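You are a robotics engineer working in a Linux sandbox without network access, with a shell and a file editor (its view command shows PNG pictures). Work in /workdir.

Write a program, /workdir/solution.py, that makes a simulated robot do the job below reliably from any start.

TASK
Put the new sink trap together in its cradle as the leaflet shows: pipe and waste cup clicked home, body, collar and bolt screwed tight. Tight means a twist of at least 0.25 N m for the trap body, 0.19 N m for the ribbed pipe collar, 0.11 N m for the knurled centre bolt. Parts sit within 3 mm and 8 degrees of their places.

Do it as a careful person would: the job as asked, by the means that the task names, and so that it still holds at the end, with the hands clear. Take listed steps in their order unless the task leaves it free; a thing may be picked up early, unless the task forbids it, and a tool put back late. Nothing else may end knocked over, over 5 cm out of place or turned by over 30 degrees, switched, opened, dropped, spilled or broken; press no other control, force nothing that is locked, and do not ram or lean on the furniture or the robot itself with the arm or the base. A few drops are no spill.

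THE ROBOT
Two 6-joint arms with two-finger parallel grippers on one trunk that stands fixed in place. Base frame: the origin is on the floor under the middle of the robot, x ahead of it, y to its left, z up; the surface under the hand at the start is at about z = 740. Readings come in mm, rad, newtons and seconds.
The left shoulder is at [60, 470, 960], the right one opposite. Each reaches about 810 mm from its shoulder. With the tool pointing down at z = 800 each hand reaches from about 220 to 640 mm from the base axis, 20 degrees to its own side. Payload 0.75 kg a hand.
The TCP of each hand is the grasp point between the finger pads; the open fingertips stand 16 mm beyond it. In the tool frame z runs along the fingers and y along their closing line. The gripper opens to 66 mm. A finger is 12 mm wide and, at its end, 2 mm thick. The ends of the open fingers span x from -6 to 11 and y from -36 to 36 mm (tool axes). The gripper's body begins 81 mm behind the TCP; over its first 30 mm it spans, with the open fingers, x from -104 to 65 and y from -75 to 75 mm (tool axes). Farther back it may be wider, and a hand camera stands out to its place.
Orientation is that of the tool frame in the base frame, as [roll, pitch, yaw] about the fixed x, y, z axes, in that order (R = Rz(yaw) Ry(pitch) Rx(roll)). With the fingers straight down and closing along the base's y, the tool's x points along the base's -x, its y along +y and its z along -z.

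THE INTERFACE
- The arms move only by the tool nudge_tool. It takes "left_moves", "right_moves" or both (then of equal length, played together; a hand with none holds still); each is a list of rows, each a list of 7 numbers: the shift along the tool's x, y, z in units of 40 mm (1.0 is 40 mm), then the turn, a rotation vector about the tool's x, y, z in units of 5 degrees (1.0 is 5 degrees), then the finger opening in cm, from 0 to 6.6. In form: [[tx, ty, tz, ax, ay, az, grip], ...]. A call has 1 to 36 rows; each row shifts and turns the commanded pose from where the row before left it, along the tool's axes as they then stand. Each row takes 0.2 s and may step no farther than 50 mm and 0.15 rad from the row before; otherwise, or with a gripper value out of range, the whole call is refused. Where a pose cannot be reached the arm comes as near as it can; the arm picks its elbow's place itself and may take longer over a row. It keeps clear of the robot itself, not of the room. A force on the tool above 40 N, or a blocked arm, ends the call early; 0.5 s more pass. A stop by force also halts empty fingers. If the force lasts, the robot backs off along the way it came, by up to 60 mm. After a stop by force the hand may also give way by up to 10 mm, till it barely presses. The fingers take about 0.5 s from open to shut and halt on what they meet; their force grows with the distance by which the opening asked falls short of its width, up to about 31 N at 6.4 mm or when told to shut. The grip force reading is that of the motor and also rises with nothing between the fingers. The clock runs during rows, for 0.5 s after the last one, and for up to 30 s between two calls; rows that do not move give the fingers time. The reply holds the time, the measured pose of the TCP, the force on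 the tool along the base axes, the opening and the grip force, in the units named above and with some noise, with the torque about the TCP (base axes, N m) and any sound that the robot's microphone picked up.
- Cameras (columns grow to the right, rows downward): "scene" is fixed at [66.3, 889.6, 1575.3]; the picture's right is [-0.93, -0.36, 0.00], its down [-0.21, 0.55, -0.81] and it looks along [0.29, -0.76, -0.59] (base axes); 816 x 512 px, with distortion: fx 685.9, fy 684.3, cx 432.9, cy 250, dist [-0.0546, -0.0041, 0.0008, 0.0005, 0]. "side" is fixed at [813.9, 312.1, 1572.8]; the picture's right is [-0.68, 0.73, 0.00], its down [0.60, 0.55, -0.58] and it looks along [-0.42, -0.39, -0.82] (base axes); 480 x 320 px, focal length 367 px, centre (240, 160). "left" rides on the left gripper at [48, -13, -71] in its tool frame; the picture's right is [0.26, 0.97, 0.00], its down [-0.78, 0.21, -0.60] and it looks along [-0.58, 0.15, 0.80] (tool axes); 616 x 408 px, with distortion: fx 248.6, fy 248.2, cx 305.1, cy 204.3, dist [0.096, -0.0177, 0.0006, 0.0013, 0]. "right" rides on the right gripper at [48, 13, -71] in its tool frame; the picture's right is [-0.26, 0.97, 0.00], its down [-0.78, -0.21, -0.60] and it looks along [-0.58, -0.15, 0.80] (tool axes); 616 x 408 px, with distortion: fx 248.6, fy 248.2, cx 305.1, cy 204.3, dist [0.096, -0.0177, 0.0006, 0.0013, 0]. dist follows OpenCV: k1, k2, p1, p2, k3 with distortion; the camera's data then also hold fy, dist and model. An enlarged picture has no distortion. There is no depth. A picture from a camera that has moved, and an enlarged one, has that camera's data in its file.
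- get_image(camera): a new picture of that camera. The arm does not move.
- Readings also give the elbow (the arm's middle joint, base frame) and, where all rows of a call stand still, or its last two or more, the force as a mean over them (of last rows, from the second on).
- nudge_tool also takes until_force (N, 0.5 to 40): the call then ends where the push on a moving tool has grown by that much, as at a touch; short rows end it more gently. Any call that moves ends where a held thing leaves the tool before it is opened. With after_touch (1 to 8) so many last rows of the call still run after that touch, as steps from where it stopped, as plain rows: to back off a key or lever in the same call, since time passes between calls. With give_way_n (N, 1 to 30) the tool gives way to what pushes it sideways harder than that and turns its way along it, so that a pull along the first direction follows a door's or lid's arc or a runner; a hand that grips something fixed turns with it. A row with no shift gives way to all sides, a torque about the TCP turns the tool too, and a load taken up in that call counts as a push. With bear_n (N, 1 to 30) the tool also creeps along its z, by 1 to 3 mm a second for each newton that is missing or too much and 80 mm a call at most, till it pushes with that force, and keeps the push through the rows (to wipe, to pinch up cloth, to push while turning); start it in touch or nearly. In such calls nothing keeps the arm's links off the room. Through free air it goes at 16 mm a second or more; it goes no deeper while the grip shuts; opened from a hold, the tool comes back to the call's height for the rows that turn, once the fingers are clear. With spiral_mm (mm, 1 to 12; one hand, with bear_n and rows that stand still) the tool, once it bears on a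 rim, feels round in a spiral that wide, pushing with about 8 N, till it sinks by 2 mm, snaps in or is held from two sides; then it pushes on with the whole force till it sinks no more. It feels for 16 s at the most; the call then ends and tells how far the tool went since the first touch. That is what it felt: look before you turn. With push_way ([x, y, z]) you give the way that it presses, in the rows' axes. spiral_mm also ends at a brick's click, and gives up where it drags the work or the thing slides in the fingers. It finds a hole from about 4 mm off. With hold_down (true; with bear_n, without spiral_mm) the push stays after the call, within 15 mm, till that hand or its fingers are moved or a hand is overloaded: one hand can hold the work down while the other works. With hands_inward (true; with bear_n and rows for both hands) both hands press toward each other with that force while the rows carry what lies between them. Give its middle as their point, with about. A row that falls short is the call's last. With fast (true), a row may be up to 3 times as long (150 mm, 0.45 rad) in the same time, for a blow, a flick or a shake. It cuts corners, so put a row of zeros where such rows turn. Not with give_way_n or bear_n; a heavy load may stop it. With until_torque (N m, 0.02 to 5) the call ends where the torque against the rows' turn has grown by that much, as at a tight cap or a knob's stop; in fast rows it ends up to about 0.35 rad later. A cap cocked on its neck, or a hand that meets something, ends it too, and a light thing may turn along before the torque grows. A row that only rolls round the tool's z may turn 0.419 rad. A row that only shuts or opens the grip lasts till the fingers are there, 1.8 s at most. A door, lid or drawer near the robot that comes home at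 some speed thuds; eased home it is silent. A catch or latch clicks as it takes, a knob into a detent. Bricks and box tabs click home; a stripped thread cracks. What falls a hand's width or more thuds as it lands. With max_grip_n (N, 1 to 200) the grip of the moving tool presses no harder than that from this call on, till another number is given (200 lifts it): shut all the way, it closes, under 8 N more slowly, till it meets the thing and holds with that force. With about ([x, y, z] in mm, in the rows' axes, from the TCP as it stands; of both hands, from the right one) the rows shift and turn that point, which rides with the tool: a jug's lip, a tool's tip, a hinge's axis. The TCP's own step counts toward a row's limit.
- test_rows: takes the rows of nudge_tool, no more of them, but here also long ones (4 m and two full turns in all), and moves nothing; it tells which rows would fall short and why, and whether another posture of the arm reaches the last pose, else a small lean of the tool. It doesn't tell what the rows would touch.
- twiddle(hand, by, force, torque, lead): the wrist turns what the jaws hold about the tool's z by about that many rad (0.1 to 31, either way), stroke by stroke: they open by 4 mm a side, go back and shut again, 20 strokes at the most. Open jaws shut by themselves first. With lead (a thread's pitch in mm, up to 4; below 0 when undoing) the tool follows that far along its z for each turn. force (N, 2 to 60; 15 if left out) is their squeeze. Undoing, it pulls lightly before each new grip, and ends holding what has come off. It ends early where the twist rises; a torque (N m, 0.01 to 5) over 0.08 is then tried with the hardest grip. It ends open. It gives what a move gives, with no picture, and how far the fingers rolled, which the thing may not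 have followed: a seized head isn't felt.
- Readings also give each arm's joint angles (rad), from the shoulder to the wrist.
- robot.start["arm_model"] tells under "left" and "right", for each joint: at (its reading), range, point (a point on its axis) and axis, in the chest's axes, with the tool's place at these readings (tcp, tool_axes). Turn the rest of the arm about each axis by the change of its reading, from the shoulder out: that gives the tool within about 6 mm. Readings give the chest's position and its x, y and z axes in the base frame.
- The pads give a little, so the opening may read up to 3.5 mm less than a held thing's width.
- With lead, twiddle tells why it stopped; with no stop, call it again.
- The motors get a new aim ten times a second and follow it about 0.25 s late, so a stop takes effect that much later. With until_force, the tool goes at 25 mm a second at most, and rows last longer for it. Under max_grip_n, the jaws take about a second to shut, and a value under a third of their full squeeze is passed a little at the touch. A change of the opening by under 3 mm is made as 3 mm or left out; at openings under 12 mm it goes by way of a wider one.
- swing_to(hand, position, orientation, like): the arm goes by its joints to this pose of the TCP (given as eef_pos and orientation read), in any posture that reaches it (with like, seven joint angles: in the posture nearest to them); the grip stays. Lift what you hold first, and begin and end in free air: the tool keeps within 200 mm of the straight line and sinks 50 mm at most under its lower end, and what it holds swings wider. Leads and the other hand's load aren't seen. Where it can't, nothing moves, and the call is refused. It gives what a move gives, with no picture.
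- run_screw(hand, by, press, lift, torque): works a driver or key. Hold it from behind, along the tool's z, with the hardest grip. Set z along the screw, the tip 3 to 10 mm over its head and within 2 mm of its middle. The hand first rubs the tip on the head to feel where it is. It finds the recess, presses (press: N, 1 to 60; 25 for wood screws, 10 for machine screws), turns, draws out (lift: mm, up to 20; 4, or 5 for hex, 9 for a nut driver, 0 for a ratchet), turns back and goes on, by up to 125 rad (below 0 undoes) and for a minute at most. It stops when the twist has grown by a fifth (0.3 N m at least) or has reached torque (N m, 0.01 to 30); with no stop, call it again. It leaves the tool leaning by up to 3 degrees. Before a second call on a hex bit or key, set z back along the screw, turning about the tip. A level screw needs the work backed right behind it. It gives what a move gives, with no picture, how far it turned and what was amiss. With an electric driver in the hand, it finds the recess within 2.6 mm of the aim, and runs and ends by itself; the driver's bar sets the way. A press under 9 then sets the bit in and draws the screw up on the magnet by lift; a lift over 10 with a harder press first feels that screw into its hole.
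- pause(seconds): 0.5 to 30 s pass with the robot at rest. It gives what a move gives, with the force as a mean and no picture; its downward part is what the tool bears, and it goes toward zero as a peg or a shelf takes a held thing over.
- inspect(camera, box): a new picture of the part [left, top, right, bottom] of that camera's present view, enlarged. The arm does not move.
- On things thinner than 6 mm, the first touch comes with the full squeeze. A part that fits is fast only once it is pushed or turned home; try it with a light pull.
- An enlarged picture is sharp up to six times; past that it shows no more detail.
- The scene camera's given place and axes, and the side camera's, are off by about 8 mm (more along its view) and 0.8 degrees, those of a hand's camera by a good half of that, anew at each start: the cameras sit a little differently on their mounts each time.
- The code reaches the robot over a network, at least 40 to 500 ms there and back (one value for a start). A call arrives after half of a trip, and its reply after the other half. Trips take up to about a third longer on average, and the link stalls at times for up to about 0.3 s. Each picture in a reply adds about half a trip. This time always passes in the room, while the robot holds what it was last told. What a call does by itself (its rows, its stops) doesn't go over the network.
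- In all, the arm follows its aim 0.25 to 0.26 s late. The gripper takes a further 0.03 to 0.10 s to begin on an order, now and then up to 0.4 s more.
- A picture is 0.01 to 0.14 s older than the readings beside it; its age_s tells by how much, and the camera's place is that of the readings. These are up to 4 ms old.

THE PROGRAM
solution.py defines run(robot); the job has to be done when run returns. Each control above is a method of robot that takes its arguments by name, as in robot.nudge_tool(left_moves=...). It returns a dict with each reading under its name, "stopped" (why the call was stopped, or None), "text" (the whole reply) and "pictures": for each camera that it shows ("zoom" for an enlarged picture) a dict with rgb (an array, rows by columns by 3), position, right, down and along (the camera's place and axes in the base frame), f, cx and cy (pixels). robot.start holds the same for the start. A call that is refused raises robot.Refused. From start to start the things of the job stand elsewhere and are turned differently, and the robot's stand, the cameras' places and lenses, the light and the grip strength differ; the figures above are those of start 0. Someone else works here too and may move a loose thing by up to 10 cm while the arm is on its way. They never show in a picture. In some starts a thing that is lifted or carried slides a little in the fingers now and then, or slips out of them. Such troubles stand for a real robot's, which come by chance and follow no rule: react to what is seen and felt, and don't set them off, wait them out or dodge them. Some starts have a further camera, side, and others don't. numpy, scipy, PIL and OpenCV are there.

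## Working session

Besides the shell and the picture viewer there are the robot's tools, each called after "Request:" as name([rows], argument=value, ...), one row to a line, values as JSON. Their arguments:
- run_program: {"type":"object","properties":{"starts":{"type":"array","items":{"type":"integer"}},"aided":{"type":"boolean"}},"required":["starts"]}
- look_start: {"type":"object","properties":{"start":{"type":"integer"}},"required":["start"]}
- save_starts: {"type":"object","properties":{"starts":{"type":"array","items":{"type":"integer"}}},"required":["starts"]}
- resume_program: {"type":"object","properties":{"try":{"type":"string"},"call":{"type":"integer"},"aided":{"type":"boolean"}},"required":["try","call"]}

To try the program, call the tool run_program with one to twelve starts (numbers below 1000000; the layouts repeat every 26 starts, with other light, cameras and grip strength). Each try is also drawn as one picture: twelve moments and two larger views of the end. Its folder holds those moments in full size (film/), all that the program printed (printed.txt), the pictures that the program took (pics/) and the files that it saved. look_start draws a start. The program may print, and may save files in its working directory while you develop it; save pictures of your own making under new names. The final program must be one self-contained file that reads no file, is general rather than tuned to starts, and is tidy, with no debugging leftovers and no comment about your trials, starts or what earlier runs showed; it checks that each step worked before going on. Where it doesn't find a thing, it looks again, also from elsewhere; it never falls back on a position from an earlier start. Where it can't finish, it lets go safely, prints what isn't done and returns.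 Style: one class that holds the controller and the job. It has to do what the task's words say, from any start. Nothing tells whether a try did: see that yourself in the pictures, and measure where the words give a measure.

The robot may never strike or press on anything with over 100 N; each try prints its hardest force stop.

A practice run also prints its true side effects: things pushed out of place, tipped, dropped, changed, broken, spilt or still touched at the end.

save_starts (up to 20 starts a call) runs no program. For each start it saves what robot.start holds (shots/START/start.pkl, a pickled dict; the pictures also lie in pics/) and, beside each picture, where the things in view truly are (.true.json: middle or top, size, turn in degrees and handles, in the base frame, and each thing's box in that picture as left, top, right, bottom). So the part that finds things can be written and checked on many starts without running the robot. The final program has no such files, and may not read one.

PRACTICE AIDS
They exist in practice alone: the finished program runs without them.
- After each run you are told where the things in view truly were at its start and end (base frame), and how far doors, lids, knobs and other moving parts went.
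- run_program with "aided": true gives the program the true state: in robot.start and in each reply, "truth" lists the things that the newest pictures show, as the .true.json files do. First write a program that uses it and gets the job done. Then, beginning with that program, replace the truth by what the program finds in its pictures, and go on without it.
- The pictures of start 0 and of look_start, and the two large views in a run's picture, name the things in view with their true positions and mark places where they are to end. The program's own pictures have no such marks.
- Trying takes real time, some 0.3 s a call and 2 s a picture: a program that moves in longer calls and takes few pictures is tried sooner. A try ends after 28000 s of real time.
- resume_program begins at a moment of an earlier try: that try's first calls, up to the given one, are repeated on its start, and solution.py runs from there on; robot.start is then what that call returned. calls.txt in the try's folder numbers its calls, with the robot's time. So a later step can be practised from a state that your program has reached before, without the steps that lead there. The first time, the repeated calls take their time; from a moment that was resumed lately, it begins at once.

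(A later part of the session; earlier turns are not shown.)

Request:
run_program(starts=[1,2,7,10])

```text
start 1: the program ran to its end; ended at 402 s after 262 calls; force stops 0; side effects: none; picture: runs/050_start1/film.png
truly, at the start (base frame, mm): red bowl seal middle [400.0, 185.0, 761.0], turned -90.0 degrees; blue pipe washer middle [535.0, 205.0, 762.0], turned -90.0 degrees; black waste gasket middle [395.0, -130.0, 761.0], turned -90.0 degrees; waste flange middle [453.0, -320.0, 756.0], turned -138.0 degrees; domed stopper middle [584.0, -226.0, 761.0], turned 141.0 degrees; trap body middle [512.0, 308.0, 790.0], turned 124.0 degrees; tail pipe middle [621.0, 219.0, 797.0], turned 36.0 degrees; ribbed pipe collar middle [492.0, -49.0, 761.0], turned -54.0 degrees; waste cup middle [339.0, -9.0, 773.0], turned 148.0 degrees; knurled centre bolt middle [604.0, -26.0, 770.0], turned 41.0 degrees; trap bowl middle [525.0, 45.0, 778.0], turned -90.0 degrees; teal trap board middle [480.0, 45.0, 755.0], turned -90.0 degrees; leaflet middle [775.0, -37.0, 873.0], turned -90.0 degrees
truly, at the end (base frame, mm): red bowl seal middle [526.0, 46.0, 792.0], turned -163.0 degrees; blue pipe washer middle [535.0, 205.0, 762.0], turned -90.0 degrees; black waste gasket middle [395.0, -130.0, 761.0], turned -90.0 degrees; waste flange middle [453.0, -320.0, 755.0], turned -138.0 degrees; domed stopper middle [584.0, -226.0, 761.0], turned 141.0 degrees; trap body middle [527.0, 31.0, 834.0], turned -86.0 degrees; tail pipe middle [526.0, 45.0, 872.0], turned 26.0 degrees; ribbed pipe collar middle [492.0, -49.0, 761.0], turned -54.0 degrees; waste cup middle [339.0, -9.0, 773.0], turned 148.0 degrees; knurled centre bolt middle [604.0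, -26.0, 770.0], turned 41.0 degrees; trap bowl middle [526.0, 45.0, 778.0], turned -91.0 degrees; teal trap board middle [480.0, 45.0, 755.0], turned -90.0 degrees; leaflet middle [775.0, -37.0, 873.0], turned -90.0 degrees
SETBACK the fingers did not get round the washer
['seal', 'body', 'pipe']

start 2: the program ran to its end; ended at 488 s after 281 calls; force stops 0; side effects: trap washer is still touched; picture: runs/050_start2/film.png
truly, at the start (base frame, mm): red bowl seal middle [400.0, 135.0, 761.0], turned -90.0 degrees; blue pipe washer middle [535.0, 155.0, 762.0], turned -90.0 degrees; black waste gasket middle [395.0, -180.0, 761.0], turned -90.0 degrees; waste flange middle [308.0, -271.0, 755.0], turned 29.0 degrees; domed stopper middle [577.0, -217.0, 761.0], turned 103.0 degrees; trap body middle [385.0, 298.0, 790.0], turned 50.0 degrees; tail pipe middle [527.0, 92.0, 797.0], turned 9.0 degrees; ribbed pipe collar middle [509.0, -93.0, 761.0], turned 180.0 degrees; waste cup middle [326.0, -70.0, 773.0], turned 12.0 degrees; knurled centre bolt middle [608.0, -62.0, 770.0], turned -16.0 degrees; teal trap board middle [480.0, -5.0, 755.0], turned -90.0 degrees; trap bowl middle [525.0, -5.0, 778.0], turned -90.0 degrees
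truly, at the end (base frame, mm): red bowl seal middle [526.0, -4.0, 792.0], turned -28.0 degrees; blue pipe washer middle [525.0, -4.0, 918.0], turned -145.0 degrees; black waste gasket middle [395.0, -180.0, 761.0], turned -90.0 degrees; waste flange middle [308.0, -271.0, 755.0], turned 29.0 degrees; domed stopper middle [577.0, -217.0, 761.0], turned 103.0 degrees; trap body middle [526.0, -19.0, 834.0], turned -87.0 degrees; tail pipe middle [525.0, -4.0, 872.0], turned 25.0 degrees; ribbed pipe collar middle [509.0, -93.0, 761.0], turned 179.0 degrees; waste cup middle [326.0, -70.0, 773.0], turned 12.0 degrees; knurled centre bolt middle [608.0, -62.0, 770.0], turned -16.0 degrees; trap bowl middle [525.0, -4.0, 778.0], turned -91.0 degrees; teal trap board middle [480.0, -5.0, 755.0], turned -90.0 degrees; leaflet middle [811.0, 55.0, 873.0], turned -101.0 degrees
SETBACK the hand was held up
['seal', 'body', 'pipe']

start 7: the program ran to its end; ended at 139 s after 69 calls; force stops 0; side effects: none; picture: runs/050_start7/film.png
truly, at the start (base frame, mm): red bowl seal middle [350.0, 35.0, 761.0], turned -90.0 degrees; blue pipe washer middle [485.0, 55.0, 762.0], turned -90.0 degrees; black waste gasket middle [345.0, -280.0, 761.0], turned -90.0 degrees; waste flange middle [361.0, -469.0, 756.0], turned 27.0 degrees; domed stopper middle [544.0, -417.0, 761.0], turned 113.0 degrees; trap body middle [293.0, 162.0, 790.0], turned -122.0 degrees; tail pipe middle [546.0, 242.0, 797.0], turned -178.0 degrees; ribbed pipe collar middle [384.0, -96.0, 761.0], turned -16.0 degrees; waste cup middle [467.0, -225.0, 773.0], turned 115.0 degrees; knurled centre bolt middle [551.0, -103.0, 770.0], turned 51.0 degrees; trap bowl middle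 [475.0, -105.0, 778.0], turned -90.0 degrees; teal trap board middle [430.0, -105.0, 755.0], turned -90.0 degrees
truly, at the end (base frame, mm): red bowl seal middle [476.0, -103.0, 801.0], turned -123.0 degrees; blue pipe washer middle [485.0, 55.0, 762.0], turned -90.0 degrees; black waste gasket middle [345.0, -280.0, 761.0], turned -90.0 degrees; waste flange middle [361.0, -469.0, 756.0], turned 27.0 degrees; domed stopper middle [544.0, -417.0, 761.0], turned 113.0 degrees; trap body middle [293.0, 162.0, 790.0], turned -122.0 degrees; tail pipe middle [546.0, 242.0, 797.0], turned -178.0 degrees; ribbed pipe collar middle [384.0, -96.0, 761.0], turned -16.0 degrees; waste cup middle [467.0, -225.0, 773.0], turned 115.0 degrees; knurled centre bolt middle [551.0, -103.0, 770.0], turned 51.0 degrees; trap bowl middle [476.0, -104.0, 778.0], turned -90.0 degrees; teal trap board middle [430.0, -105.0, 755.0], turned -90.0 degrees; leaflet middle [765.0, -174.0, 873.0], turned -104.0 degrees
SETBACK the seal is not in its place
[]

start 10: the program ran to its end; ended at 402 s after 274 calls; force stops 0; side effects: trap washer is still touched; picture: runs/050_start10/film.png
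truly, at the start (base frame, mm): red bowl seal middle [400.0, 235.0, 761.0], turned -90.0 degrees; blue pipe washer middle [535.0, 255.0, 762.0], turned -90.0 degrees; black waste gasket middle [395.0, -80.0, 761.0], turned -90.0 degrees; waste flange middle [445.0, -233.0, 757.0], turned 144.0 degrees; domed stopper middle [604.0, 139.0, 761.0], turned -177.0 degrees; trap body middle [334.0, 380.0, 790.0], turned 3.0 degrees; tail pipe middle [620.0, 258.0, 797.0], turned 10.0 degrees; ribbed pipe collar middle [407.0, 139.0, 761.0], turned -26.0 degrees; waste cup middle [324.0, 52.0, 773.0], turned 164.0 degrees; knurled centre bolt middle [587.0, 7.0, 770.0], turned -99.0 degrees; trap bowl middle [525.0, 95.0, 778.0], turned -90.0 degrees; teal trap board middle [480.0, 95.0, 755.0], turned -90.0 degrees
truly, at the end (base frame, mm): red bowl seal middle [524.0, 95.0, 792.0], turned -27.0 degrees; blue pipe washer middle [519.0, 97.0, 943.0], turned -126.0 degrees; black waste gasket middle [395.0, -80.0, 761.0], turned -90.0 degrees; waste flange middle [445.0, -233.0, 757.0], turned 144.0 degrees; domed stopper middle [604.0, 139.0, 761.0], turned -177.0 degrees; trap body middle [525.0, 80.0, 834.0], turned -86.0 degrees; tail pipe middle [524.0, 95.0, 872.0], turned -15.0 degrees; ribbed pipe collar middle [407.0, 139.0, 761.0], turned -26.0 degrees; waste cup middle [324.0, 52.0, 773.0], turned 164.0 degrees; knurled centre bolt middle [587.0, 7.0, 770.0], turned -99.0 degrees; trap bowl middle [524.0, 95.0, 778.0], turned -90.0 degrees; teal trap board middle [480.0, 95.0, 755.0], turned -90.0 degrees; leaflet middle [819.0, 118.0, 873.0], turned -91.0 degrees
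SETBACK the washer has left the hand
['seal', 'body', 'pipe']
```

```bash
cd /workdir/runs; sed -n '/===== seal/,$p' 050_start1/log.txt | cut -c1-230 | grep -v "see trap"
```

```text
  28    37 ===== seal
  28    37 plan seal (False,) {} left 2.9 t20
  30    58   see seal left 0.82 n240 st0.6 at [-124.8  139.4    8. ] tilt [-0.4 -0. ]  #43
  32    60   see seal left 0.81 n200 st0.9 at [-124.8  139.3    8. ] tilt [-0.4 -0. ]  #44
  34    63   settle True 1 [0.1 1.  0.2] 0.2deg
  35    64   shut left seal gap 2.6 gf 33 F [-2.2, 2.4, 2.3] Tz 0.03 tcp [-118.9  113.1   26.2]
  37    66   see seal left 0.83 n137 st2.9 at [-123.2  138.6   38.5] tilt [ 0.9 -1. ]  #45
  40    76   see seal left 0.89 n138 st0.4 at [-2.8 -0.1 78.9] tilt [0.7 0.4]  #47
  41    76   see seal right 0.89 n163 st1.7 at [-2.9  0.1 79. ] tilt [1.  0.3]  #49
  43    79   see seal right 0.88 n160 st2.0 at [-0.8  0.6 59.9] tilt [ 0.7 -0.6]  #51
  49    84   lower gate 0.0: 1.6/2.5 1.8/4.8 1.4/2.7 1.8/1.9 0.6/1.2 0.6/1.5 -> 1.1/2.7 F [-4.3, 2.8, 0.0]
  49    84   open left seal at [ 0.8 -1.1 60.1] gap 2.6 gf 33 F [-4.3, 2.8, 0.0] Tz 0.03 tcp [-22.8 -14.6  77.7]
  54    88   see seal right 0.86 n172 st0.0 at [ 2.  -0.5 50.3] tilt [18.8 -7.5]  #54
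  54    88   see seal left 0.89 n158 st2.3 at [ 1.7 -1.1 50.4] tilt [18.9 -7.5]  #55
  54    88 tamp seal [50.4   1.95  0.36]
  57    99   see seal right 0.86 n171 st0.3 at [ 1.7 -1.1 50.5] tilt [18.9 -7.5]  #57
  72   113   lower gate 16.4: 1.3/23.6 1.6/21.7 1.7/17.4 1.0/15.7 1.6/14.4 0.9/15.3 1.2/16.3 1.1/15.0 2.3/10.8 0.8/10.5 0.9/6.9 2.0/1.6 0.7/0.9 0.8/0.9 -> 0.9/-0.2 F [3.8, 1.8, 0.8]
  76   117   see seal left 0.90 n128 st0.0 at [-1.1 -1.1 40. ] tilt [ 0.1 -0.1]  #60
  76   117   see seal right 0.81 n94 st1.4 at [-1.1 -0.8 40.1] tilt [0.1 0.1]  #61
  76   117 join seal [40.04  0.88  0.  ]
  76   117 ===== body
  76   117 plan body (False,) {} left 3.2 t25
  78   124   see body left 0.55 n399 st0.5 at [ -5.3 250.2  -0.3] tilt [0.2 0.1] yaw 124.6 #62
  80   126   see body left 0.53 n419 st0.7 at [ -5.3 250.2  -0.3] tilt [0.3 0.1] yaw 124.6 #63
  81   128   settle True 0 [-0.1  0.2 -0.7] 0.3deg
  82   130   shut left body gap 39.6 gf 34 F [-0.5, 0.1, 9.2] Tz -0.02 tcp [ -5.1 251.   79.3]
  84   132   see body left 0.61 n381 st0.3 at [ -4.1 251.   29.9] tilt [-0. -0.] yaw 124.2 #64
  88   145   MISS trap left 0.69 n21 st1.2 at [-0.2 -0.9  0. ] tilt [-0.1  0. ] yaw 0.1 #65
  88   145   see body left 0.50 n380 st0.1 at [-1.6  0.5 79.5] tilt [-0.5 -0.3] yaw -78.1 #66
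  89   145   see body right 0.79 n382 st1.1 at [-1.6  0.4 79.2] tilt [-0.3 -0.3] yaw -78.1 #68
  91   148   see body right 0.76 n377 st0.7 at [-1.3 -1.2 64.5] tilt [0.2 0.1] yaw -78.9 #70
  97   154   lower gate 3.0: 1.0/11.4 1.3/7.9 0.3/3.6 0.7/1.0 0.8/1.3 0.6/1.0 -> 1.0/0.3 F [-5.7, 6.8, 0.0]
  98   154   see body right 0.77 n375 st0.2 at [-0.1 -0.2 53.1] tilt [0.3 0.1] yaw -79.2 #72
  98   154   lower gate 99.0:  -> 0.3/0.0 F [-5.7, 6.8, 0.0]
  98   154   open left body at [-0.1 -0.2 53.1] gap 39.6 gf 34 F [-5.7, 6.8, 0.0] Tz 0.03 tcp [ -0.4   0.1 132.7]
 103   158   MISS trap left 0.35 n22 st0.1 at [ 0.  -0.6  0.1] tilt [-0.3  0.2] yaw 0.1 #74
 103   158   see body right 0.81 n395 st0.0 at [ 0.1 -0.9 52.9] tilt [-0.1 -0.2] yaw -79.3 #75
 103   158   see body left 0.56 n399 st4.2 at [ 0.1 -0.8 52.7] tilt [-0.3 -0. ] yaw -79.1 #76
 106   164   MISS trap left 0.00 n0 st0.0 at [ 0.  -0.6  0.1] tilt [-0.3  0.2] yaw 0.1 #77
 106   164   see body left 0.48 n296 st1.4 at [ 0.1 -0.8 52.7] tilt [-0.2 -0. ] yaw -79.1 #78
 109   168   settle True 2 [ 0.4  0.1 -0.3] 0.2deg
 110   170   shut left body gap 39.9 gf 33 F [-2.1, 2.1, 1.0] Tz 0.03 tcp [ -0.3  -0.4 133.5]
 112   175   stroke body 97 z 51.8 yaw -177 gap 39.9 [0.08] twist 0.01
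 118   187   stroke body 97 z 51.0 yaw 86 gap 39.9 [0.08] twist 0.00
 122   194   see body right 0.72 n258 st0.9 at [-0.1 -1.2 51.5] tilt [-0.1  0.1] yaw 86.0 #80
 125   201   stroke body 97 z 50.6 yaw -12 gap 39.9 [0.03] twist -0.04
 131   213   stroke body 97 z 49.8 yaw -109 gap 39.6 [0.09] twist 0.01
 137   226   stroke body 97 z 49.0 yaw 153 gap 39.9 [0.12] twist 0.04
 141   232   see body right 0.70 n319 st5.9 at [-0.5 -1.1 49.1] tilt [-0.  0.] yaw 162.8 #82
 144   239   stroke body 97 z 48.2 yaw 65 gap 39.9 [0.06] twist -0.02
 150   252   stroke body 97 z 47.4 yaw -33 gap 39.9 [0.1] twist 0.02
 156   265   stroke body 97 z 46.6 yaw -131 gap 39.6 [0.08] twist 0.00
 160   271   see body right 0.71 n394 st2.7 at [-0.5 -0.7 46.8] tilt [-0.1 -0.2] yaw -126.4 #84
 163   278   stroke body 97 z 45.9 yaw 136 gap 39.9 [0.11] twist 0.03
 169   290   stroke body 97 z 45.1 yaw 39 gap 39.9 [0.07] twist -0.01
 187   313   stroke body 97 z 44.3 yaw -59 gap 39.6 [0.04, 0.08, 0.1, 0.08, 0.05, 0.03, 0.04, 0.03, 0.04, 0.06, 0.07, 0.07, 0.07] twist 0.00
 191   319   see body right 0.72 n420 st3.0 at [-0.1 -1.1 44.3] tilt [-0.  -0.2] yaw -54.6 #86
 200   328   stroke body 97 z 43.9 yaw -92 gap 39.6 [0.07, 0.1, 0.12, 0.24, 0.33, 0.34, 0.4] twist 0.33
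 205   333   MISS trap left 0.00 n0 st0.0 at [ 0.1 -0.3  0.1] tilt [-0.1 -0.1] yaw 0.1 #88
 205   333   see body right 0.74 n510 st0.0 at [-0.6 -1.  44. ] tilt [ 0.2 -0.2] yaw -87.0 #89
 205   333   see body left 0.54 n356 st2.8 at [-0.5 -1.  44. ] tilt [-0.1 -0.1] yaw -86.9 #90
 205   333 join body [43.9   0.79  0.  ]
 205   333 ===== pipe
 205   333 plan pipe (False,) {} left 2.2 t30
 207   338   see pipe left 0.75 n230 st0.9 at [ 95.6 173.    0.2] tilt [ 0.1 -0.1]  #91
 209   340   see pipe left 0.81 n241 st1.4 at [ 95.6 172.9   0.2] tilt [0.1 0. ]  #92
 212   344   settle True 2 [-0.   0.8 -0.3] 0.7deg
 213   346   shut left pipe gap 30.7 gf 34 F [-1.5, -0.1, 2.4] Tz 0.00 tcp [ 97.2 173.4  85.2]
 215   347   see pipe left 0.73 n246 st0.1 at [ 97.  175.9  28.7] tilt [0.8 0.2]  #93
 218   354   see pipe left 0.75 n246 st0.0 at [ -0.4  -0.3 151.5] tilt [-0.1 -0.1]  #95
 219   354   see pipe right 0.94 n168 st1.0 at [ -0.6  -0.3 151.5] tilt [-0.3  0. ]  #97
 221   357   see pipe right 0.93 n161 st0.4 at [ -1.1  -0.5 130.3] tilt [-0.4 -0.2]  #99
 227   362   lower gate 6.0: 0.7/12.2 0.1/10.8 0.6/8.2 0.3/3.4 0.5/3.4 0.2/2.4 -> 0.3/-1.0 F [0.8, -1.0, 1.8]
 228   362   see pipe right 0.91 n122 st0.4 at [  0.   -0.2 116.8] tilt [-0.6 -0. ]  #101
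 229   364   lower gate 99.0: 0.8/5.7 -> 1.2/0.5 F [2.3, -1.6, 0.3]
 229   364   open left pipe at [ -0.4   0.3 111.6] gap 30.7 gf 33 F [2.3, -1.6, 0.3] Tz 0.01 tcp [ -0.4  -0.6 196.7]
 234   367   see pipe right 0.87 n157 st0.1 at [ 0.2 -0.5 75.2] tilt [-0.1  0.9]  #104
 234   367   see pipe left 0.81 n167 st3.6 at [ 0.1 -0.7 75.3] tilt [-0.2  0.3]  #105
 237   372   see pipe left 0.82 n165 st0.6 at [ 0.2 -0.6 75.4] tilt [-0.2  0.2]  #107
 239   375   settle True 1 [ 0.8  0.1 -0.5] 0.3deg
 240   376   shut left pipe gap 30.7 gf 33 F [1.1, -1.4, -0.4] Tz -0.04 tcp [  0.7  -1.  161.3]
 246   383   ! heard: snap
 247   384   press True 14 N gap 30.7 gf 33 F [-2.4, 2.5, 1.0] Tz 0.01 tcp [  0.   -0.5 159.5]
 252   388   see pipe right 0.87 n157 st0.0 at [ 0.2 -0.5 74.2] tilt [-0.2  0.9]  #110
 252   388   see pipe left 0.85 n163 st2.0 at [-0.1 -0.8 74.2] tilt [-0.3  0.3]  #111
 252   388 join pipe [74.19  0.24  0.01]
 252   388 ===== washer
 252   388 plan washer (False,) {} left 2.8 t25
 254   394   see washer left 0.73 n168 st0.2 at [  9.6 159.5   9.2] tilt [-0.2 -0. ]  #112
 256   396   see washer left 0.73 n166 st0.5 at [  9.6 159.5   9.2] tilt [-0.3 -0. ]  #113
 262   402   settle False 5 [-0.9  0.3 -2.9] 0.2deg
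 262   402 SETBACK the fingers did not get round the washer
```

```bash
cd /workdir/runs; for s in 2 10; do sed -n '/===== washer/,$p' 050_start$s/log.txt | cut -c1-230 | grep -v "see trap"; done; tail -16 050_start7/log.txt | cut -c1-230
```

```text
 249   437 ===== washer
 249   437 plan washer (False,) {} left 3.0 t35
 251   447   see washer left 0.74 n166 st0.6 at [  9.9 159.8   9.2] tilt [-0.4 -0.1]  #105
 253   450   see washer left 0.82 n164 st2.1 at [  9.9 159.8   9.2] tilt [-0.3 -0.1]  #106
 257   455   settle True 3 [-1.  -0.3 -0.6] 0.4deg
 258   456   shut left washer gap 37.6 gf 3 F [-1.6, 1.6, -0.5] Tz -0.01 tcp [  6.8 158.9  20.3]
 260   458   see washer left 0.48 n139 st2.0 at [ 11.2 158.6  40.9] tilt [-0.3  3. ]  #107
 263   469   see washer left 0.69 n139 st0.4 at [ -1.6   1.5 186.9] tilt [-0.5 -0.1]  #109
 264   469   see washer right 0.86 n67 st6.9 at [ -3.    2.4 187.5] tilt [-0.2 -0.1]  #111
 266   472   see washer right 0.86 n76 st0.6 at [ -1.2  -0.1 176.8] tilt [0.2 0.2]  #113
 278   485   lower gate 6.0: 0.8/13.7 0.4/10.6 1.0/9.1 1.3/8.9 0.5/10.4 0.7/10.1 0.3/7.4 0.3/5.4 0.4/4.4 0.8/3.7 0.2/3.6 1.5/2.2 -> 1.2/1.9 F [2.7, -3.5, 2.0]
 279   485   see washer right 0.80 n67 st11.8 at [  0.2  -0.2 167.3] tilt [-1.5  2. ]  #115
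 281   487   ! stopped in row 1 (left hand): the held thing left the tool; the commanded pose is now the measured one
 281   487 SETBACK the hand was held up
 247   366 ===== washer
 247   366 plan washer (False,) {} left 2.6 t15
 249   372   see washer left 0.73 n170 st0.8 at [ 11.1 159.5   9.3] tilt [-0.4 -0.2]  #103
 251   374   see washer left 0.69 n168 st0.8 at [ 11.1 159.5   9.3] tilt [-0.3 -0. ]  #104
 253   376   settle True 1 [-0.5  0.4 -0. ] 0.4deg
 254   378   ! stopped in row 1 (left hand): the held thing left the tool; the commanded pose is now the measured one
 254   378   shut left washer gap 37.2 gf 0 F [-2.0, 1.5, 1.4] Tz 0.00 tcp [ 12.9 160.1  21.9]
 256   379   see washer left 0.58 n145 st16.3 at [ 14.5 160.8  30.5] tilt [-2.1  1.3]  #105
 259   388   see washer left 0.73 n141 st0.4 at [  0.7  -0.8 194.3] tilt [-0.4 -0.8]  #107
 260   388   MISS washer right 0.38 n73 st32.2 at [  0.7  -0.7 194.3] tilt [-0.4 -0.8]  #109
 262   391   MISS washer right 0.64 n74 st40.2 at [ -1.   -0.2 176.8] tilt [-0.4 -0.3]  #111
 270   399   lower gate 6.0: 1.2/13.8 0.4/13.5 0.2/8.6 1.2/8.4 1.2/8.8 0.7/8.7 0.8/4.2 0.6/2.7 -> 0.4/0.1 F [-3.6, 2.8, -0.4]
 271   399   MISS washer right 0.01 n63 st0.0 at [ -1.7  -1.3 163.1] tilt [-0.1  0. ]  #113
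 273   402   MISS washer left 0.34 n161 st12.3 at [ -3.2  -2.2 186.1] tilt [0.2 0.4]  #115
 274   402   MISS washer right 0.01 n77 st0.0 at [ -3.2  -2.2 186.1] tilt [0.2 0.4]  #117
 274   402 SETBACK the washer has left the hand
  46   105   lower gate 0.0: 0.6/5.1 0.5/2.9 1.1/0.7 -> 0.4/0.4 F [-3.5, -4.2, 0.1]
  46   105   open right seal at [ 0.  -0.1 57.6] gap 2.7 gf 28 F [-3.5, -4.2, 0.1] Tz -0.02 tcp [-19.4  18.9  75.2]
  50   110   see trap left 0.69 n288 st0.9 at [-0.2 -0.   0.1] tilt [-0.2  0.1] yaw -0.3 #48
  51   110   see trap right 0.73 n322 st0.8 at [-0.2 -0.3  0.1] tilt [-0.2  0.1] yaw -0.3 #49
  51   110   see seal left 0.87 n133 st0.0 at [ 0.2 -1.1 48.9] tilt [ 6.1 15.5]  #50
  51   110   see seal right 0.84 n157 st3.1 at [-0.1 -0.2 49.1] tilt [ 6.3 15.5]  #51
  51   110 tamp seal [49.04  0.34  0.3 ]
  54   119   see trap right 0.69 n306 st0.5 at [-0.3 -0.5  0. ] tilt [-0.1  0.1] yaw -0.3 #52
  54   119   see seal right 0.92 n173 st0.7 at [-0.1 -0.2 49.1] tilt [ 6.4 15.6]  #53
  65   133   lower gate 15.0: 0.4/22.6 0.4/18.9 0.3/17.5 0.3/16.8 1.0/13.9 1.2/13.5 0.5/11.4 0.2/9.1 0.4/5.9 0.4/0.6 -> 0.6/-0.1 F [1.2, 0.4, 2.3]
  68   138   see trap left 0.69 n289 st3.3 at [-0.1 -0.2  0. ] tilt [-0.2  0.2] yaw -0.3 #54
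  69   138   see trap right 0.64 n324 st0.6 at [ 0.  -0.2  0. ] tilt [-0.1  0.2] yaw -0.3 #55
  69   138   see seal left 0.83 n145 st0.0 at [ 0.2 -0.7 48.7] tilt [ 6.3 16.6]  #56
  69   138   see seal right 0.92 n173 st3.1 at [ 0.2  0.2 48.8] tilt [ 6.5 16.7]  #57
  69   138 join seal [48.79  0.32  0.32]
  69   138 SETBACK the seal is not in its place
```

```bash
cd /workdir; ls; wc -l src/* dev/lab.py solution.py; cat solution.py; cat dev/lab.py
```

```text
dev
old
pics
runs
shots
solution.py
src
start0
   98 src/a_geom.py
  248 src/b_vision.py
  183 src/c_fit.py
   82 src/d_parts.py
  123 src/e_arm.py
  399 src/f_control.py
  151 src/g_job.py
  114 src/h_plan.py
  289 src/i_job.py
   72 dev/lab.py
   14 solution.py
 1773 total
import sys; sys.path.insert(0,'/workdir/dev')
from lab import *
def run(robot):
    out=sys.stdout; sys.stdout=open('log.txt','w')
    L=Lab(robot)
    try:
        L.find_board()
        L.survey(["seal","washer","body","cup","pipe","collar","bolt",'gasket','flange','stopper'])
        for name in PARTS:
            L.save('before_%s.pkl'%name); L.log('=====',name)
            L.install(name)
    except Setback as e: L.log('SETBACK',e); print('SETBACK',e,file=out)
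    finally: sys.stdout=out
    print(L.done)
"""Development helpers: a subclass with logging."""
from common import *
import re,traceback
NM={'red bowl seal':'seal','blue pipe washer':'washer','black waste gasket':'gasket','trap bowl':'trap','trap body':'body','tail pipe':'pipe','ribbed pipe collar':'collar','waste cup':'cup','waste flange':'flange','knurled centre bolt':'bolt','domed stopper':'stopper','teal trap board':'board'}
def layout(s): return {NM.get(k,k):t for k,t in truth(s%26).items()}
class Lab(TrapFitter):
    n=0; pictures=True; calls=0
    def log(self,*a): print('%4d %5.0f'%(self.calls,self.reply['t']),*a,flush=True)
    def rel(self,T): return carry(inverse(self.frames['board']),T[:3,3]).round(1)
    def compare(self,view,name):
        self.last=f=super().compare(view,name); return f
    def see(self,view,name,*a,**k):
        ok=super().see(view,name,*a,**k); f=self.last; T=self.where(name)
        self.log('  see' if ok else '  MISS',name,view.camera,'%.2f n%d st%.1f'%(f.score,f.count,f.strain),'at',T[:3,3].round(1) if name=='board' else self.rel(T),'tilt',(T[:2,2]/DEG).round(1),'yaw %.1f'%(heading(T[:3,0])/DEG) if name in('body','board','trap') else '','#%d'%(self.n+1))
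        self.shot(view,[name],('' if ok else 'MISS ')+name); return ok
    def shot(self,view,names,text=''):
        self.n+=1
        if not self.pictures: return
        self.orient(view); im=draw(view,[placed(self.solids[n],self.seen_at(n,view)) for n in names],self.in_the_way(view,names[0]),text=' '*12+text,spacing=7)
        cv2.imwrite('dbg_%03d.jpg'%self.n,im)
    def take_in(self,reply):
        super().take_in(reply)
        if reply is not self.robot.start:
            self.calls+=1; extra=[l for l in reply['text'].split('\n') if l and not l.startswith(('left_','right_','t:','chest','left joints','right joints','stops so far'))]
            if extra: self.log('  !',*extra)
    def look(self,*a,**k):
        self.calls+=1; return super().look(*a,**k)
    def state(self):
        d={k:v for k,v in vars(self).items() if k not in('robot','last')}
        for v in d['first_views'].values(): v.cache={}
        return d
    def save(self,path,**more): pickle.dump(dict(self.state(),**more),open(path,'wb'))
    @classmethod
    def resume(cls,robot,path):
        L=cls.__new__(cls); vars(L).update(pickle.load(open(path,'rb'))); L.robot=robot or Record(start=None); return L
    def st(self,hand):
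        r=self.reply; return 'gap %.1f gf %.0f F %s Tz %.2f tcp %s'%(r[hand+'_finger_gap'],r[hand+'_grip_force'],r[hand+'_contact_force'],r[hand+'_ft_torque'][2],self.rel(self.tool(hand)))
    def close_on(self,hand,name):
        try: super().close_on(hand,name)
        finally:
            if not getattr(self,'quiet',0): self.log('  shut',hand,name,self.st(hand))
    def open_from(self,hand,name):
        if self.arms[hand].held: self.log('  open',hand,name,'at',self.rel(self.where(name)),self.st(hand))
        super().open_from(hand,name)
    def plan(self,name,*a,**k):
        p=super().plan(name,*a,**k)
        self.log('plan',name,a,k,'NONE' if not np.isfinite(p.cost) else '%s %.1f t%d'%(p.hand,p.cost,round((np.pi-lean(p.grip))/DEG)*(1 if p.grip[2,0]<=0 else -1))+(' via(%d,%d%s)'%(*self.rel(p.stop)[:2],' lying' if lean(p.stop)>.5 else '') if p.stop is not None else ''))
        return p
    def settle(self,hand,goal,*a,**k):
        c=self.calls; ok=super().settle(hand,goal,*a,**k); m=difference(goal,self.tool(hand))
        self.log('  settle',ok,self.calls-c,m[:3].round(1),'%.1fdeg'%(norm(m[3:])/DEG)); return ok
    def stroke(self,hand,name,angle,idle,careful):
        n=len(idle); self.quiet=1; t=super().stroke(hand,name,angle,idle,careful); T=self.where(name)
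        self.log('  stroke',name,'%.0f'%(angle/DEG),'z %.1f'%self.offset(name)[0],'yaw %.0f'%(heading(T[:3,0])/DEG),'gap',self.arms[hand].gap,idle[n:],'twist %.2f'%t); return t
    def join(self,name):
        self.quiet=0; self.log('join',name,np.round(self.offset(name),2)); super().join(name)
    def recognise(self,name,views,spots):
        self.trials=[]; ok=super().recognise(name,views,spots); self.log('recognise',name,ok,' '.join(self.trials[:6]),len(self.trials)); return ok
    def try_out(self,name,at,views):
        r=super().try_out(name,at,views); getattr(self,'trials',[]).append('%.2f@(%d,%d)T%d'%(r.score,*self.rel(r.pose)[:2],lean(r.pose)/DEG)); return r
    def press(self,hand,name):
        c=self.calls; ok=super().press(hand,name); self.log('  press',ok,2+2*(self.calls-c-1),'N',self.st(hand)); return ok
    def lower(self,hand,point,goal,gate):
        self.tr=[]; self.pt=(point,goal); r=super().lower(hand,point,goal,gate); self.pt=None
        e=carry(self.tool(hand),point)-goal
        self.log('  lower gate %.1f:'%gate,' '.join(self.tr),'-> %.1f/%.1f'%(norm(e[:2]),e[2]),'F',self.reply[hand+'_contact_force']); return r
    pt=None
    def steer(self,hand,shift):
        if self.pt: e=carry(self.tool(hand),self.pt[0])-self.pt[1]; self.tr.append('%.1f/%.1f'%(norm(e[:2]),e[2]))
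        super().steer(hand,shift)
    def tamp(self,name):
        self.log('tamp',name,np.round(self.offset(name),2)); super().tamp(name)
```

```bash
cd /workdir; cat src/a_geom* src/d_parts* src/e_arm*
```

```text
import itertools
from types import SimpleNamespace as Record

import cv2
import numpy as np
from scipy.spatial.transform import Rotation

DEG = np.pi / 180
X, Y, Z = np.eye(3)
SQUARE = np.array([(1, 1, 0), (-1, 1, 0), (-1, -1, 0), (1, -1, 0)])


# ---------------------------------------------------------------- poses (4 x 4 matrices, or arrays of them)

def turn(vector):
    """Rotation matrix of a rotation vector."""
    vector = np.asarray(vector, float)
    return Rotation.from_rotvec(vector.reshape(-1, 3)).as_matrix().reshape(vector.shape + (3,))


def turn_vector(matrix):
    return Rotation.from_matrix(matrix[:3, :3]).as_rotvec()


def pose(place=(0, 0, 0), axes=np.eye(3)):
    place = np.asarray(place, float)
    result = np.zeros(np.broadcast_shapes(place.shape[:-1], axes.shape[:-2]) + (4, 4))
    result[..., :3, :3], result[..., :3, 3], result[..., 3, 3] = axes, place, 1
    return result


def spun(axis, angles):
    """Poses that turn about an axis through the origin."""
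    return pose(axes=turn(np.multiply.outer(angles, axis)))


def inverse(a):
    return np.linalg.inv(a)


def carry(a, points):
    return np.asarray(points, float) @ a[:3, :3].T + a[:3, 3]


def shifted(a, by):
    return pose(a[..., :3, 3] + by, a[..., :3, :3])


def turned(a, vector, about):
    return pose(about, turn(vector)) @ shifted(a, -about)


def norm(v):
    return np.sqrt((np.asarray(v) ** 2).sum(-1))


def unit(v):
    return v / np.maximum(norm(v), 1e-9)[..., None]


def wrap(angle):
    return (angle + np.pi) % (2 * np.pi) - np.pi


def swing(a, b):
    """The shortest turn that takes the direction a to the direction b."""
    axis = np.cross(a, b)
    if norm(axis) < 1e-9 and a @ b < 0:
        return np.pi * unit(np.cross(a, X if abs(a[0]) < 0.7 else Y))
    return unit(axis) * np.arctan2(norm(axis), a @ b)


def heading(v):
    return np.arctan2(v[..., 1], v[..., 0])


def lean(a):
    """The angle between a pose's z axis and the vertical."""
    return np.arccos(np.clip(a[..., 2, 2], -1, 1))


def difference(a, b):
    """The shift and the turn that lead from the pose a to the pose b."""
    return np.r_[b[:3, 3] - a[:3, 3], turn_vector(b[:3, :3] @ a[:3, :3].T)]


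def straight(a, b, step):
    """Poses on the straight way from a to b, a step (mm) or a quarter of as many degrees apart."""
    change = difference(a, b)
    count = int(max(norm(change[:3]), norm(change[3:]) / DEG * 4) / step) + 1
    share = np.arange(1, count + 1)[:, None] / count
    return pose(a[:3, 3] + share * change[:3], turn(share * change[3:]) @ a[:3, :3])


def leverage(frame, about):
    """The shift and turn at a point that come of a small shift and turn of a frame along its own axes."""
    axes = frame[:3, :3]
    return np.block([[axes, np.cross(axes.T, about - frame[:3, 3]).T], [np.zeros((3, 3)), axes]])


# ---------------------------------------------------------------- the things, in mm, each from its foot

TABLE_Z, BOARD_Z = 740.0, 750.0


def ring(outer, inner, height, colour):
    return [lathe([(inner, 0), (outer, 0), (outer, height), (inner, height)], colour)]


def block(low, high, colour, **options):
    plan = [(low[0], low[1]), (high[0], low[1]), (high[0], high[1]), (low[0], high[1])]
    return prism([(*p, low[2]) for p in plan], [(*p, high[2]) for p in plan], colour, **options)


def fingers(gap):
    """Both fingers at an opening, in the tool's frame."""
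    def section(side, z, x0, x1, y0, y1):
        return [(x, side * (gap / 2 + y), z) for x, y in ((x0, y0), (x1, y0), (x1, y1), (x0, y1))]
    return [prism(section(side, -26, -16.2, 16.8, 4.0, 19.4), section(side, 16, -1.9, 8.05, 0.2, 2.0), BLACK,
                  skip=('bottom',)) for side in (1, -1)]


BOWL = [lathe([(0, 0), (29, 0), (29, 40, 'c'), (24.5, 40), (24.5, 45, 'x'), (24.3, 55), (23.6, 56, 'c'),
               (21.4, 56, 'c'), (21.4, 37), (26, 36), (26, 3), (0, 3)], WHITE)]
SHAPES = {
    'seal': ring(29.5, 25.4, 3.5, RED),
    'body': [lathe([(25, 0), (29.5, 0), (29.5, 16, 'c'), (28, 16), (28, 54.3), (20.4, 63), (20.4, 69, 'x'),
                    (20.2, 79), (19.8, 80, 'c'), (16.4, 80, 'c'), (16.4, 60.4), (25, 53)], WHITE),
             lathe([(17.1, 20), (17.1, 44, 'x'), (17.4, 57.4), (17, 58.6, 'c'), (14.4, 58.6, 'c'), (14.4, 20)], WHITE,
                   pose((0, 0, 37.3), turn(90 * DEG * Y)))],
    'pipe': [lathe([(13.4, 0), (14.7, 0), (16, 1.3), (16, 93.7), (14.7, 95), (13.4, 95, 'c')], STEEL)],
    'washer': ring(20, 16.5, 6.5, BLUE),
    'collar': [lathe([(21, 0), (25.5, 0), (25.5, 21), (24.9, 22.3), (23.6, 22.8), (16.4, 22.8, 'c'), (16.4, 19.7),
                      (21, 19.7)], WHITE)],
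    'cup': [lathe([(16.4, 0), (20.5, 0), (20.5, 24.6), (29, 30, 'c'), (29, 44, 'c'), (24.5, 44), (24.5, 47, 'c'),
                   (21.9, 47, 'c'), (21.9, 20), (8, 20), (8, 34, 'c'), (3.5, 34, 'c'), (3.5, 20), (0, 20), (0, 18),
                   (16.4, 18)], WHITE)],
    'gasket': ring(29.5, 25.1, 4.5, BLACK),
    'flange': [lathe([(3.9, 0), (19.5, 0), (21.4, 12.6), (30, 12.6), (30, 14, 'c'), (20.3, 14, 'c'), (19, 2.6),
                      (3.9, 2.6, 'c')], CHROME)],
    'bolt': [lathe([(0, 0), (3, 0), (3, 11), (8, 11), (9, 12), (9, 37.5), (7.8, 40), (0, 40)], BRASS)],
    'stopper': [lathe([(9.5, 0), (14.2, 0), (14.2, 12), (27, 12), (27, 18.4, 'c'), (20, 21.6), (0, 22), (0, 12),
                       (9.5, 12)], CHROME)],
}

# The parts in the leaflet's order. Each is gripped at a height, across a width, so far along the fingers. Above the
# board, its foot meets the trap at 'entry', is let go at 'drop', comes to rest at 'rest' and ends at 'seat'.
# 'twist' is the torque (N m) that makes a thread tight, and 'clear' the rating at which a find is beyond doubt.
PARTS = {name: Record(**dict(zip('height width depth entry drop rest seat pitch twist clear'.split(), row))) for name, row in {
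    'seal': (0, 4.1, 16, 56, 56, 40, 40, 0, 0, 0.62),
    'body': (71, 40.8, 6, 56, 53, 53, 43.7, 3, 0.25, 0.62),
    'pipe': (80, 32, 4, 124, 111, 75.5, 74, 0, 0, 0.64),
    'washer': (3.25, 40, 8, 169, 158, 124, 124, 0, 0, 0.62),
    'collar': (13, 51, 8, 169, 140, 121.4, 112.4, 3, 0.19, 0.66),
    'cup': (37, 58, 7, 169, 157, 152.5, 151.2, 0, 0, 0.66),
    'gasket': (0, 4.4, 16, 198, 197.5, 195.2, 195.2, 0, 0, 0.62),
    'flange': (13.3, 60, 10, 200, 192, 188, 188, 0, 0, 0.7),
    'bolt': (32, 18, 9, 190.6, 185.2, 185.2, 179.6, 1, 0.11, 0.62),
    'stopper': (15.2, 54, 9, 219.6, 211, 207.6, 207.6, 0, 0, 0.74),
}.items()}
BY_THE_WALL, CLICKED, REVERSIBLE = ('seal', 'gasket'), ('pipe', 'cup'), ('seal', 'pipe', 'washer', 'gasket')
# The spout has to end in line with the bowl's ribs; the body's thread takes it this far round.
SPOUT, BODY_TURN = -90 * DEG, -1091 * DEG
# The wrist's own friction shows in the torque reading, and threads are turned somewhat tighter than they need to be.
IDLE_TORQUE, TIGHTER = 0.07, 1.25
TILTS = np.r_[-130:0:10, 0:70:5, 70:140:10] * DEG
AZIMUTHS = np.arange(0, 360, 7.5) * DEG

# The board's frame has its origin under the cradle's middle and its long side along y.
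BOARD_LOW, BOARD_HIGH = np.array([-210, -360, -10]), np.array([120, 360, 0])
BOARD = [block(BOARD_LOW, BOARD_HIGH, TEAL, skip=('side',), hides=False)]
RAILS = {'seal': (-125, 140, 34, 14), 'washer': (10, 160, 24, 9), 'gasket': (-130, -175, 34, 14)}
RAIL_HEIGHT = 9.0
FITTINGS = ring(46, 30, 20, TEAL) + placed(ring(9, 3.5, 10, TEAL), pose((-5, -160, 0))) + [
    block((x - length, y + side * apart - 2, 0), (x + length, y + side * apart + 2, RAIL_HEIGHT), TEAL, hides=False)
    for x, y, length, apart in RAILS.values() for side in (1, -1)]
# The table, and the room behind the board that is kept free for the leaflet.
SURROUNDINGS = [block((-260, -900, -60), (600, 900, -10), WHITE, hides=False),
                prism([(140, -500, -10), (600, -500, -10), (600, 500, -10), (140, 500, -10)],
                      [(260, -500, 280), (600, -500, 280), (600, 500, 280), (260, 500, 280)], WHITE, hides=False)]


# ---------------------------------------------------------------- the arms

HANDS = ('left', 'right')
OTHER = {'left': 'right', 'right': 'left'}
SHOULDERS = {'left': pose((60, 470, 960)), 'right': pose((60, -470, 960))}
JOINT_SIGNS = {'left': np.array([-1, 1, 1, -1, 1, -1]), 'right': np.ones(6)}
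JOINTS = (((0, 0, 0), Z), ((0, 0, 0), Y), ((60, 0, 300), Y), ((0, 0, 300), Z), ((0, 0, 0), Y), ((0, 0, 0), Z))
UPPER_ARM, CRANK, FOREARM, WRIST = np.hypot(60, 300), np.arctan2(60, 300), 300.0, 199.8
# The limits keep the elbow from stretching out and the wrist from straightening, where the arm loses its way.
LOWEST = np.array([-2.2, -1.6, CRANK + 0.27, -2.95, 0.17, -2.95])
HIGHEST = np.array([2.2, 1.2, 2.9, 2.95, 2.1, 2.95])
STIFFNESS = np.array([43, 265, 227, 10.4, 37, 10.4])  # N m / rad
OPEN = 66.0
DETOUR = 3.0


def links(q):
    """The frames of the six joints and of the tool, from the shoulder."""
    frames = [np.eye(4)]
    for (offset, axis), angles in zip(JOINTS, np.moveaxis(q, -1, 0)):
        frames.append(frames[-1] @ pose(offset) @ spun(axis, angles))
    return frames[1:] + [frames[-1] @ pose(WRIST * Z)]


def postures(tools):
    """The joint angles for poses of the tool given from the shoulder. What is too far gets a stretched elbow."""
    wrist = tools[..., :3, 3] - WRIST * tools[..., :3, 2]
    span = np.minimum(norm(wrist), UPPER_ARM + FOREARM)
    slope = np.arctan2(norm(wrist[..., :2]), wrist[..., 2])
    upper, lower = (np.arccos(np.clip((a * a + span * span - b * b) / (2 * a * span), -1, 1))
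                    for a, b in ((UPPER_ARM, FOREARM), (FOREARM, UPPER_ARM)))
    rest = spun(Y, -slope - lower) @ spun(Z, -heading(wrist)) @ tools
    return np.stack([heading(wrist), slope - upper - CRANK, upper + lower + CRANK, heading(rest[..., :3, 2]),
                     lean(rest), np.arctan2(rest[..., 2, 1], -rest[..., 2, 0])], -1)


def leeway(q):
    """How far the joint nearest to its limit is from it."""
    return np.minimum(q - LOWEST, HIGHEST - q).min(-1)


def slack(q, sides):
    """How far a joint's aim lies from its angle: the sag under the arm's weight, and the friction that the joint
    has to overcome toward the side (-1 to 1) to which it is moving."""
    frames = links(q)
    elbow, wrist, tool = (norm(frames[i][..., :2, 3]) * np.sign(np.cos(heading(frames[i][..., :3, 3]) - q[..., 0]))
                          for i in (2, 4, 6))
    load = (7.6 * elbow + 8.3 * wrist + 3.75 * tool) / 1000
    sag, friction = np.zeros_like(q), np.ones_like(q) * (2.7, 8.0, 6.5, 2.5, 2.7, 2.5)
    sag[..., 1], sag[..., 2] = -5.5 - 2.85 * load, -6
    friction[..., 1] += 1.6 * load
    return (sag + friction * sides) / 1000


def tool_axes(azimuth, tilt):
    """The tool pointing down, tilted toward an azimuth, with its camera on the lower side."""
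    return spun(Z, azimuth) @ spun(Y, np.pi - np.asarray(tilt))


PARKED = {hand: pose((280, side * 400, 1030)) @ tool_axes(0, 0.1) for hand, side in zip(HANDS, (1, -1))}


def hand_balls(hand, gap):
    """Balls (x, y, z, radius) that cover the hand, in the tool's frame; the fingers come first."""
    balls = []
    for z, radius in ((15, 1), (10, 1.6), (3, 2.6), (-6, 3.8), (-18, 5.5), (-32, 8), (-50, 10), (-68, 10)):
        back = 16 - max(z, -50)
        for x, side in itertools.product((-2.5 - 0.34 * back + radius, 8.5 + 0.3 * back - radius), (1, -1)):
            balls.append((x, side * (gap / 2 + 0.06 * back + radius), z, radius))
    side = -1 if hand == 'left' else 1
    balls += [(0, y, z, 21) for y in np.linspace(-58, 58, 6) for z in (-93, -109)]
    balls += [(53, 14 * side, -79, 15), (33, 10 * side, -95, 12), (0, 0, -125, 31), (0, 0, -165, 35), (0, 0, -200, 38),
              (-50, 0, -125, 22), (-82, 0, -120, 33)]
    return np.array(balls)


def hand_solids(hand, gap):
    """What of the hand can get in a camera's way, in the tool's frame."""
    def section(side, z, x0, x1, y0, y1):
        return [(x, side * (gap / 2 + y), z) for x, y in ((x0, y0), (x1, y0), (x1, y1), (x0, y1))]
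    solids = [prism(section(side, -75, -34, 32, 6, 38), section(side, 16.5, -2.4, 8.6, 0, 2.4), BLACK) for side in (1, -1)]
    return solids + [block((-20, -78, -105), (20, 78, -75), BLACK), block((-32, -32, -230), (32, 32, -105), BLACK),
                     block((-115, -25, -155), (-32, 25, -90), BLACK), block((20, -28, -105), (68, 28, -76), BLACK)]


def outer_points(solids):
    """Points round the outer corners of lathes."""
    circle = np.linspace(0, 2 * np.pi, 10, endpoint=False)
    points = []
    for solid in solids:
        outer = (solid.normals[:, 0] > 0.3) & (norm(solid.sides) > 1.3)
        heights = {(r, z) for start, side in zip(solid.corners[outer], solid.sides[outer])
                   for r, z in start + np.linspace(0, 1, int(norm(side) / 30) + 2)[:, None] * side}
        points += [carry(solid.at, np.c_[r * np.cos(circle), r * np.sin(circle), z + 0 * circle]) for r, z in heights]
    return np.concatenate(points)


def clearance(balls, solids, far=60.0):
    """How far each ball (x, y, z, radius) is from the nearest solid; far at the most."""
    flat = balls.reshape(-1, 4)
    result = np.full(len(flat), far)
    for solid in solids:
        near = norm(flat[:, :3] - carry(solid.at, solid.middle)) - flat[:, 3] < solid.radius + result
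        points = carry(inverse(solid.at), flat[near, :3])
        if solid.planes is not None:
            away = (points @ solid.normals.T - solid.planes).max(1)
        else:
            offsets = np.c_[norm(points[:, :2]), points[:, 2]][:, None] - solid.corners
            share = np.clip((offsets * solid.sides).sum(-1) / (solid.sides ** 2).sum(-1), 0, 1)
            below = offsets[..., 1] < 0
            leftward = offsets[..., 1] * solid.sides[:, 0] > offsets[..., 0] * solid.sides[:, 1]
            inside = ((below != np.roll(below, -1, 1)) & (leftward != below)).sum(1) % 2
            away = norm(offsets - share[..., None] * solid.sides).min(1) * (1 - 2 * inside)
        result[near] = np.minimum(result[near], away - flat[near, 3])
    return result.reshape(balls.shape[:-1])


def balls_at(poses, balls):
    """Balls given in a frame, at each of its poses."""
    places = balls[:, :3] @ np.swapaxes(poses[..., :3, :3], -1, -2) + poses[..., None, :3, 3]
    return np.concatenate([places, np.broadcast_to(balls[:, 3:], places.shape[:-1] + (1,))], -1)
```

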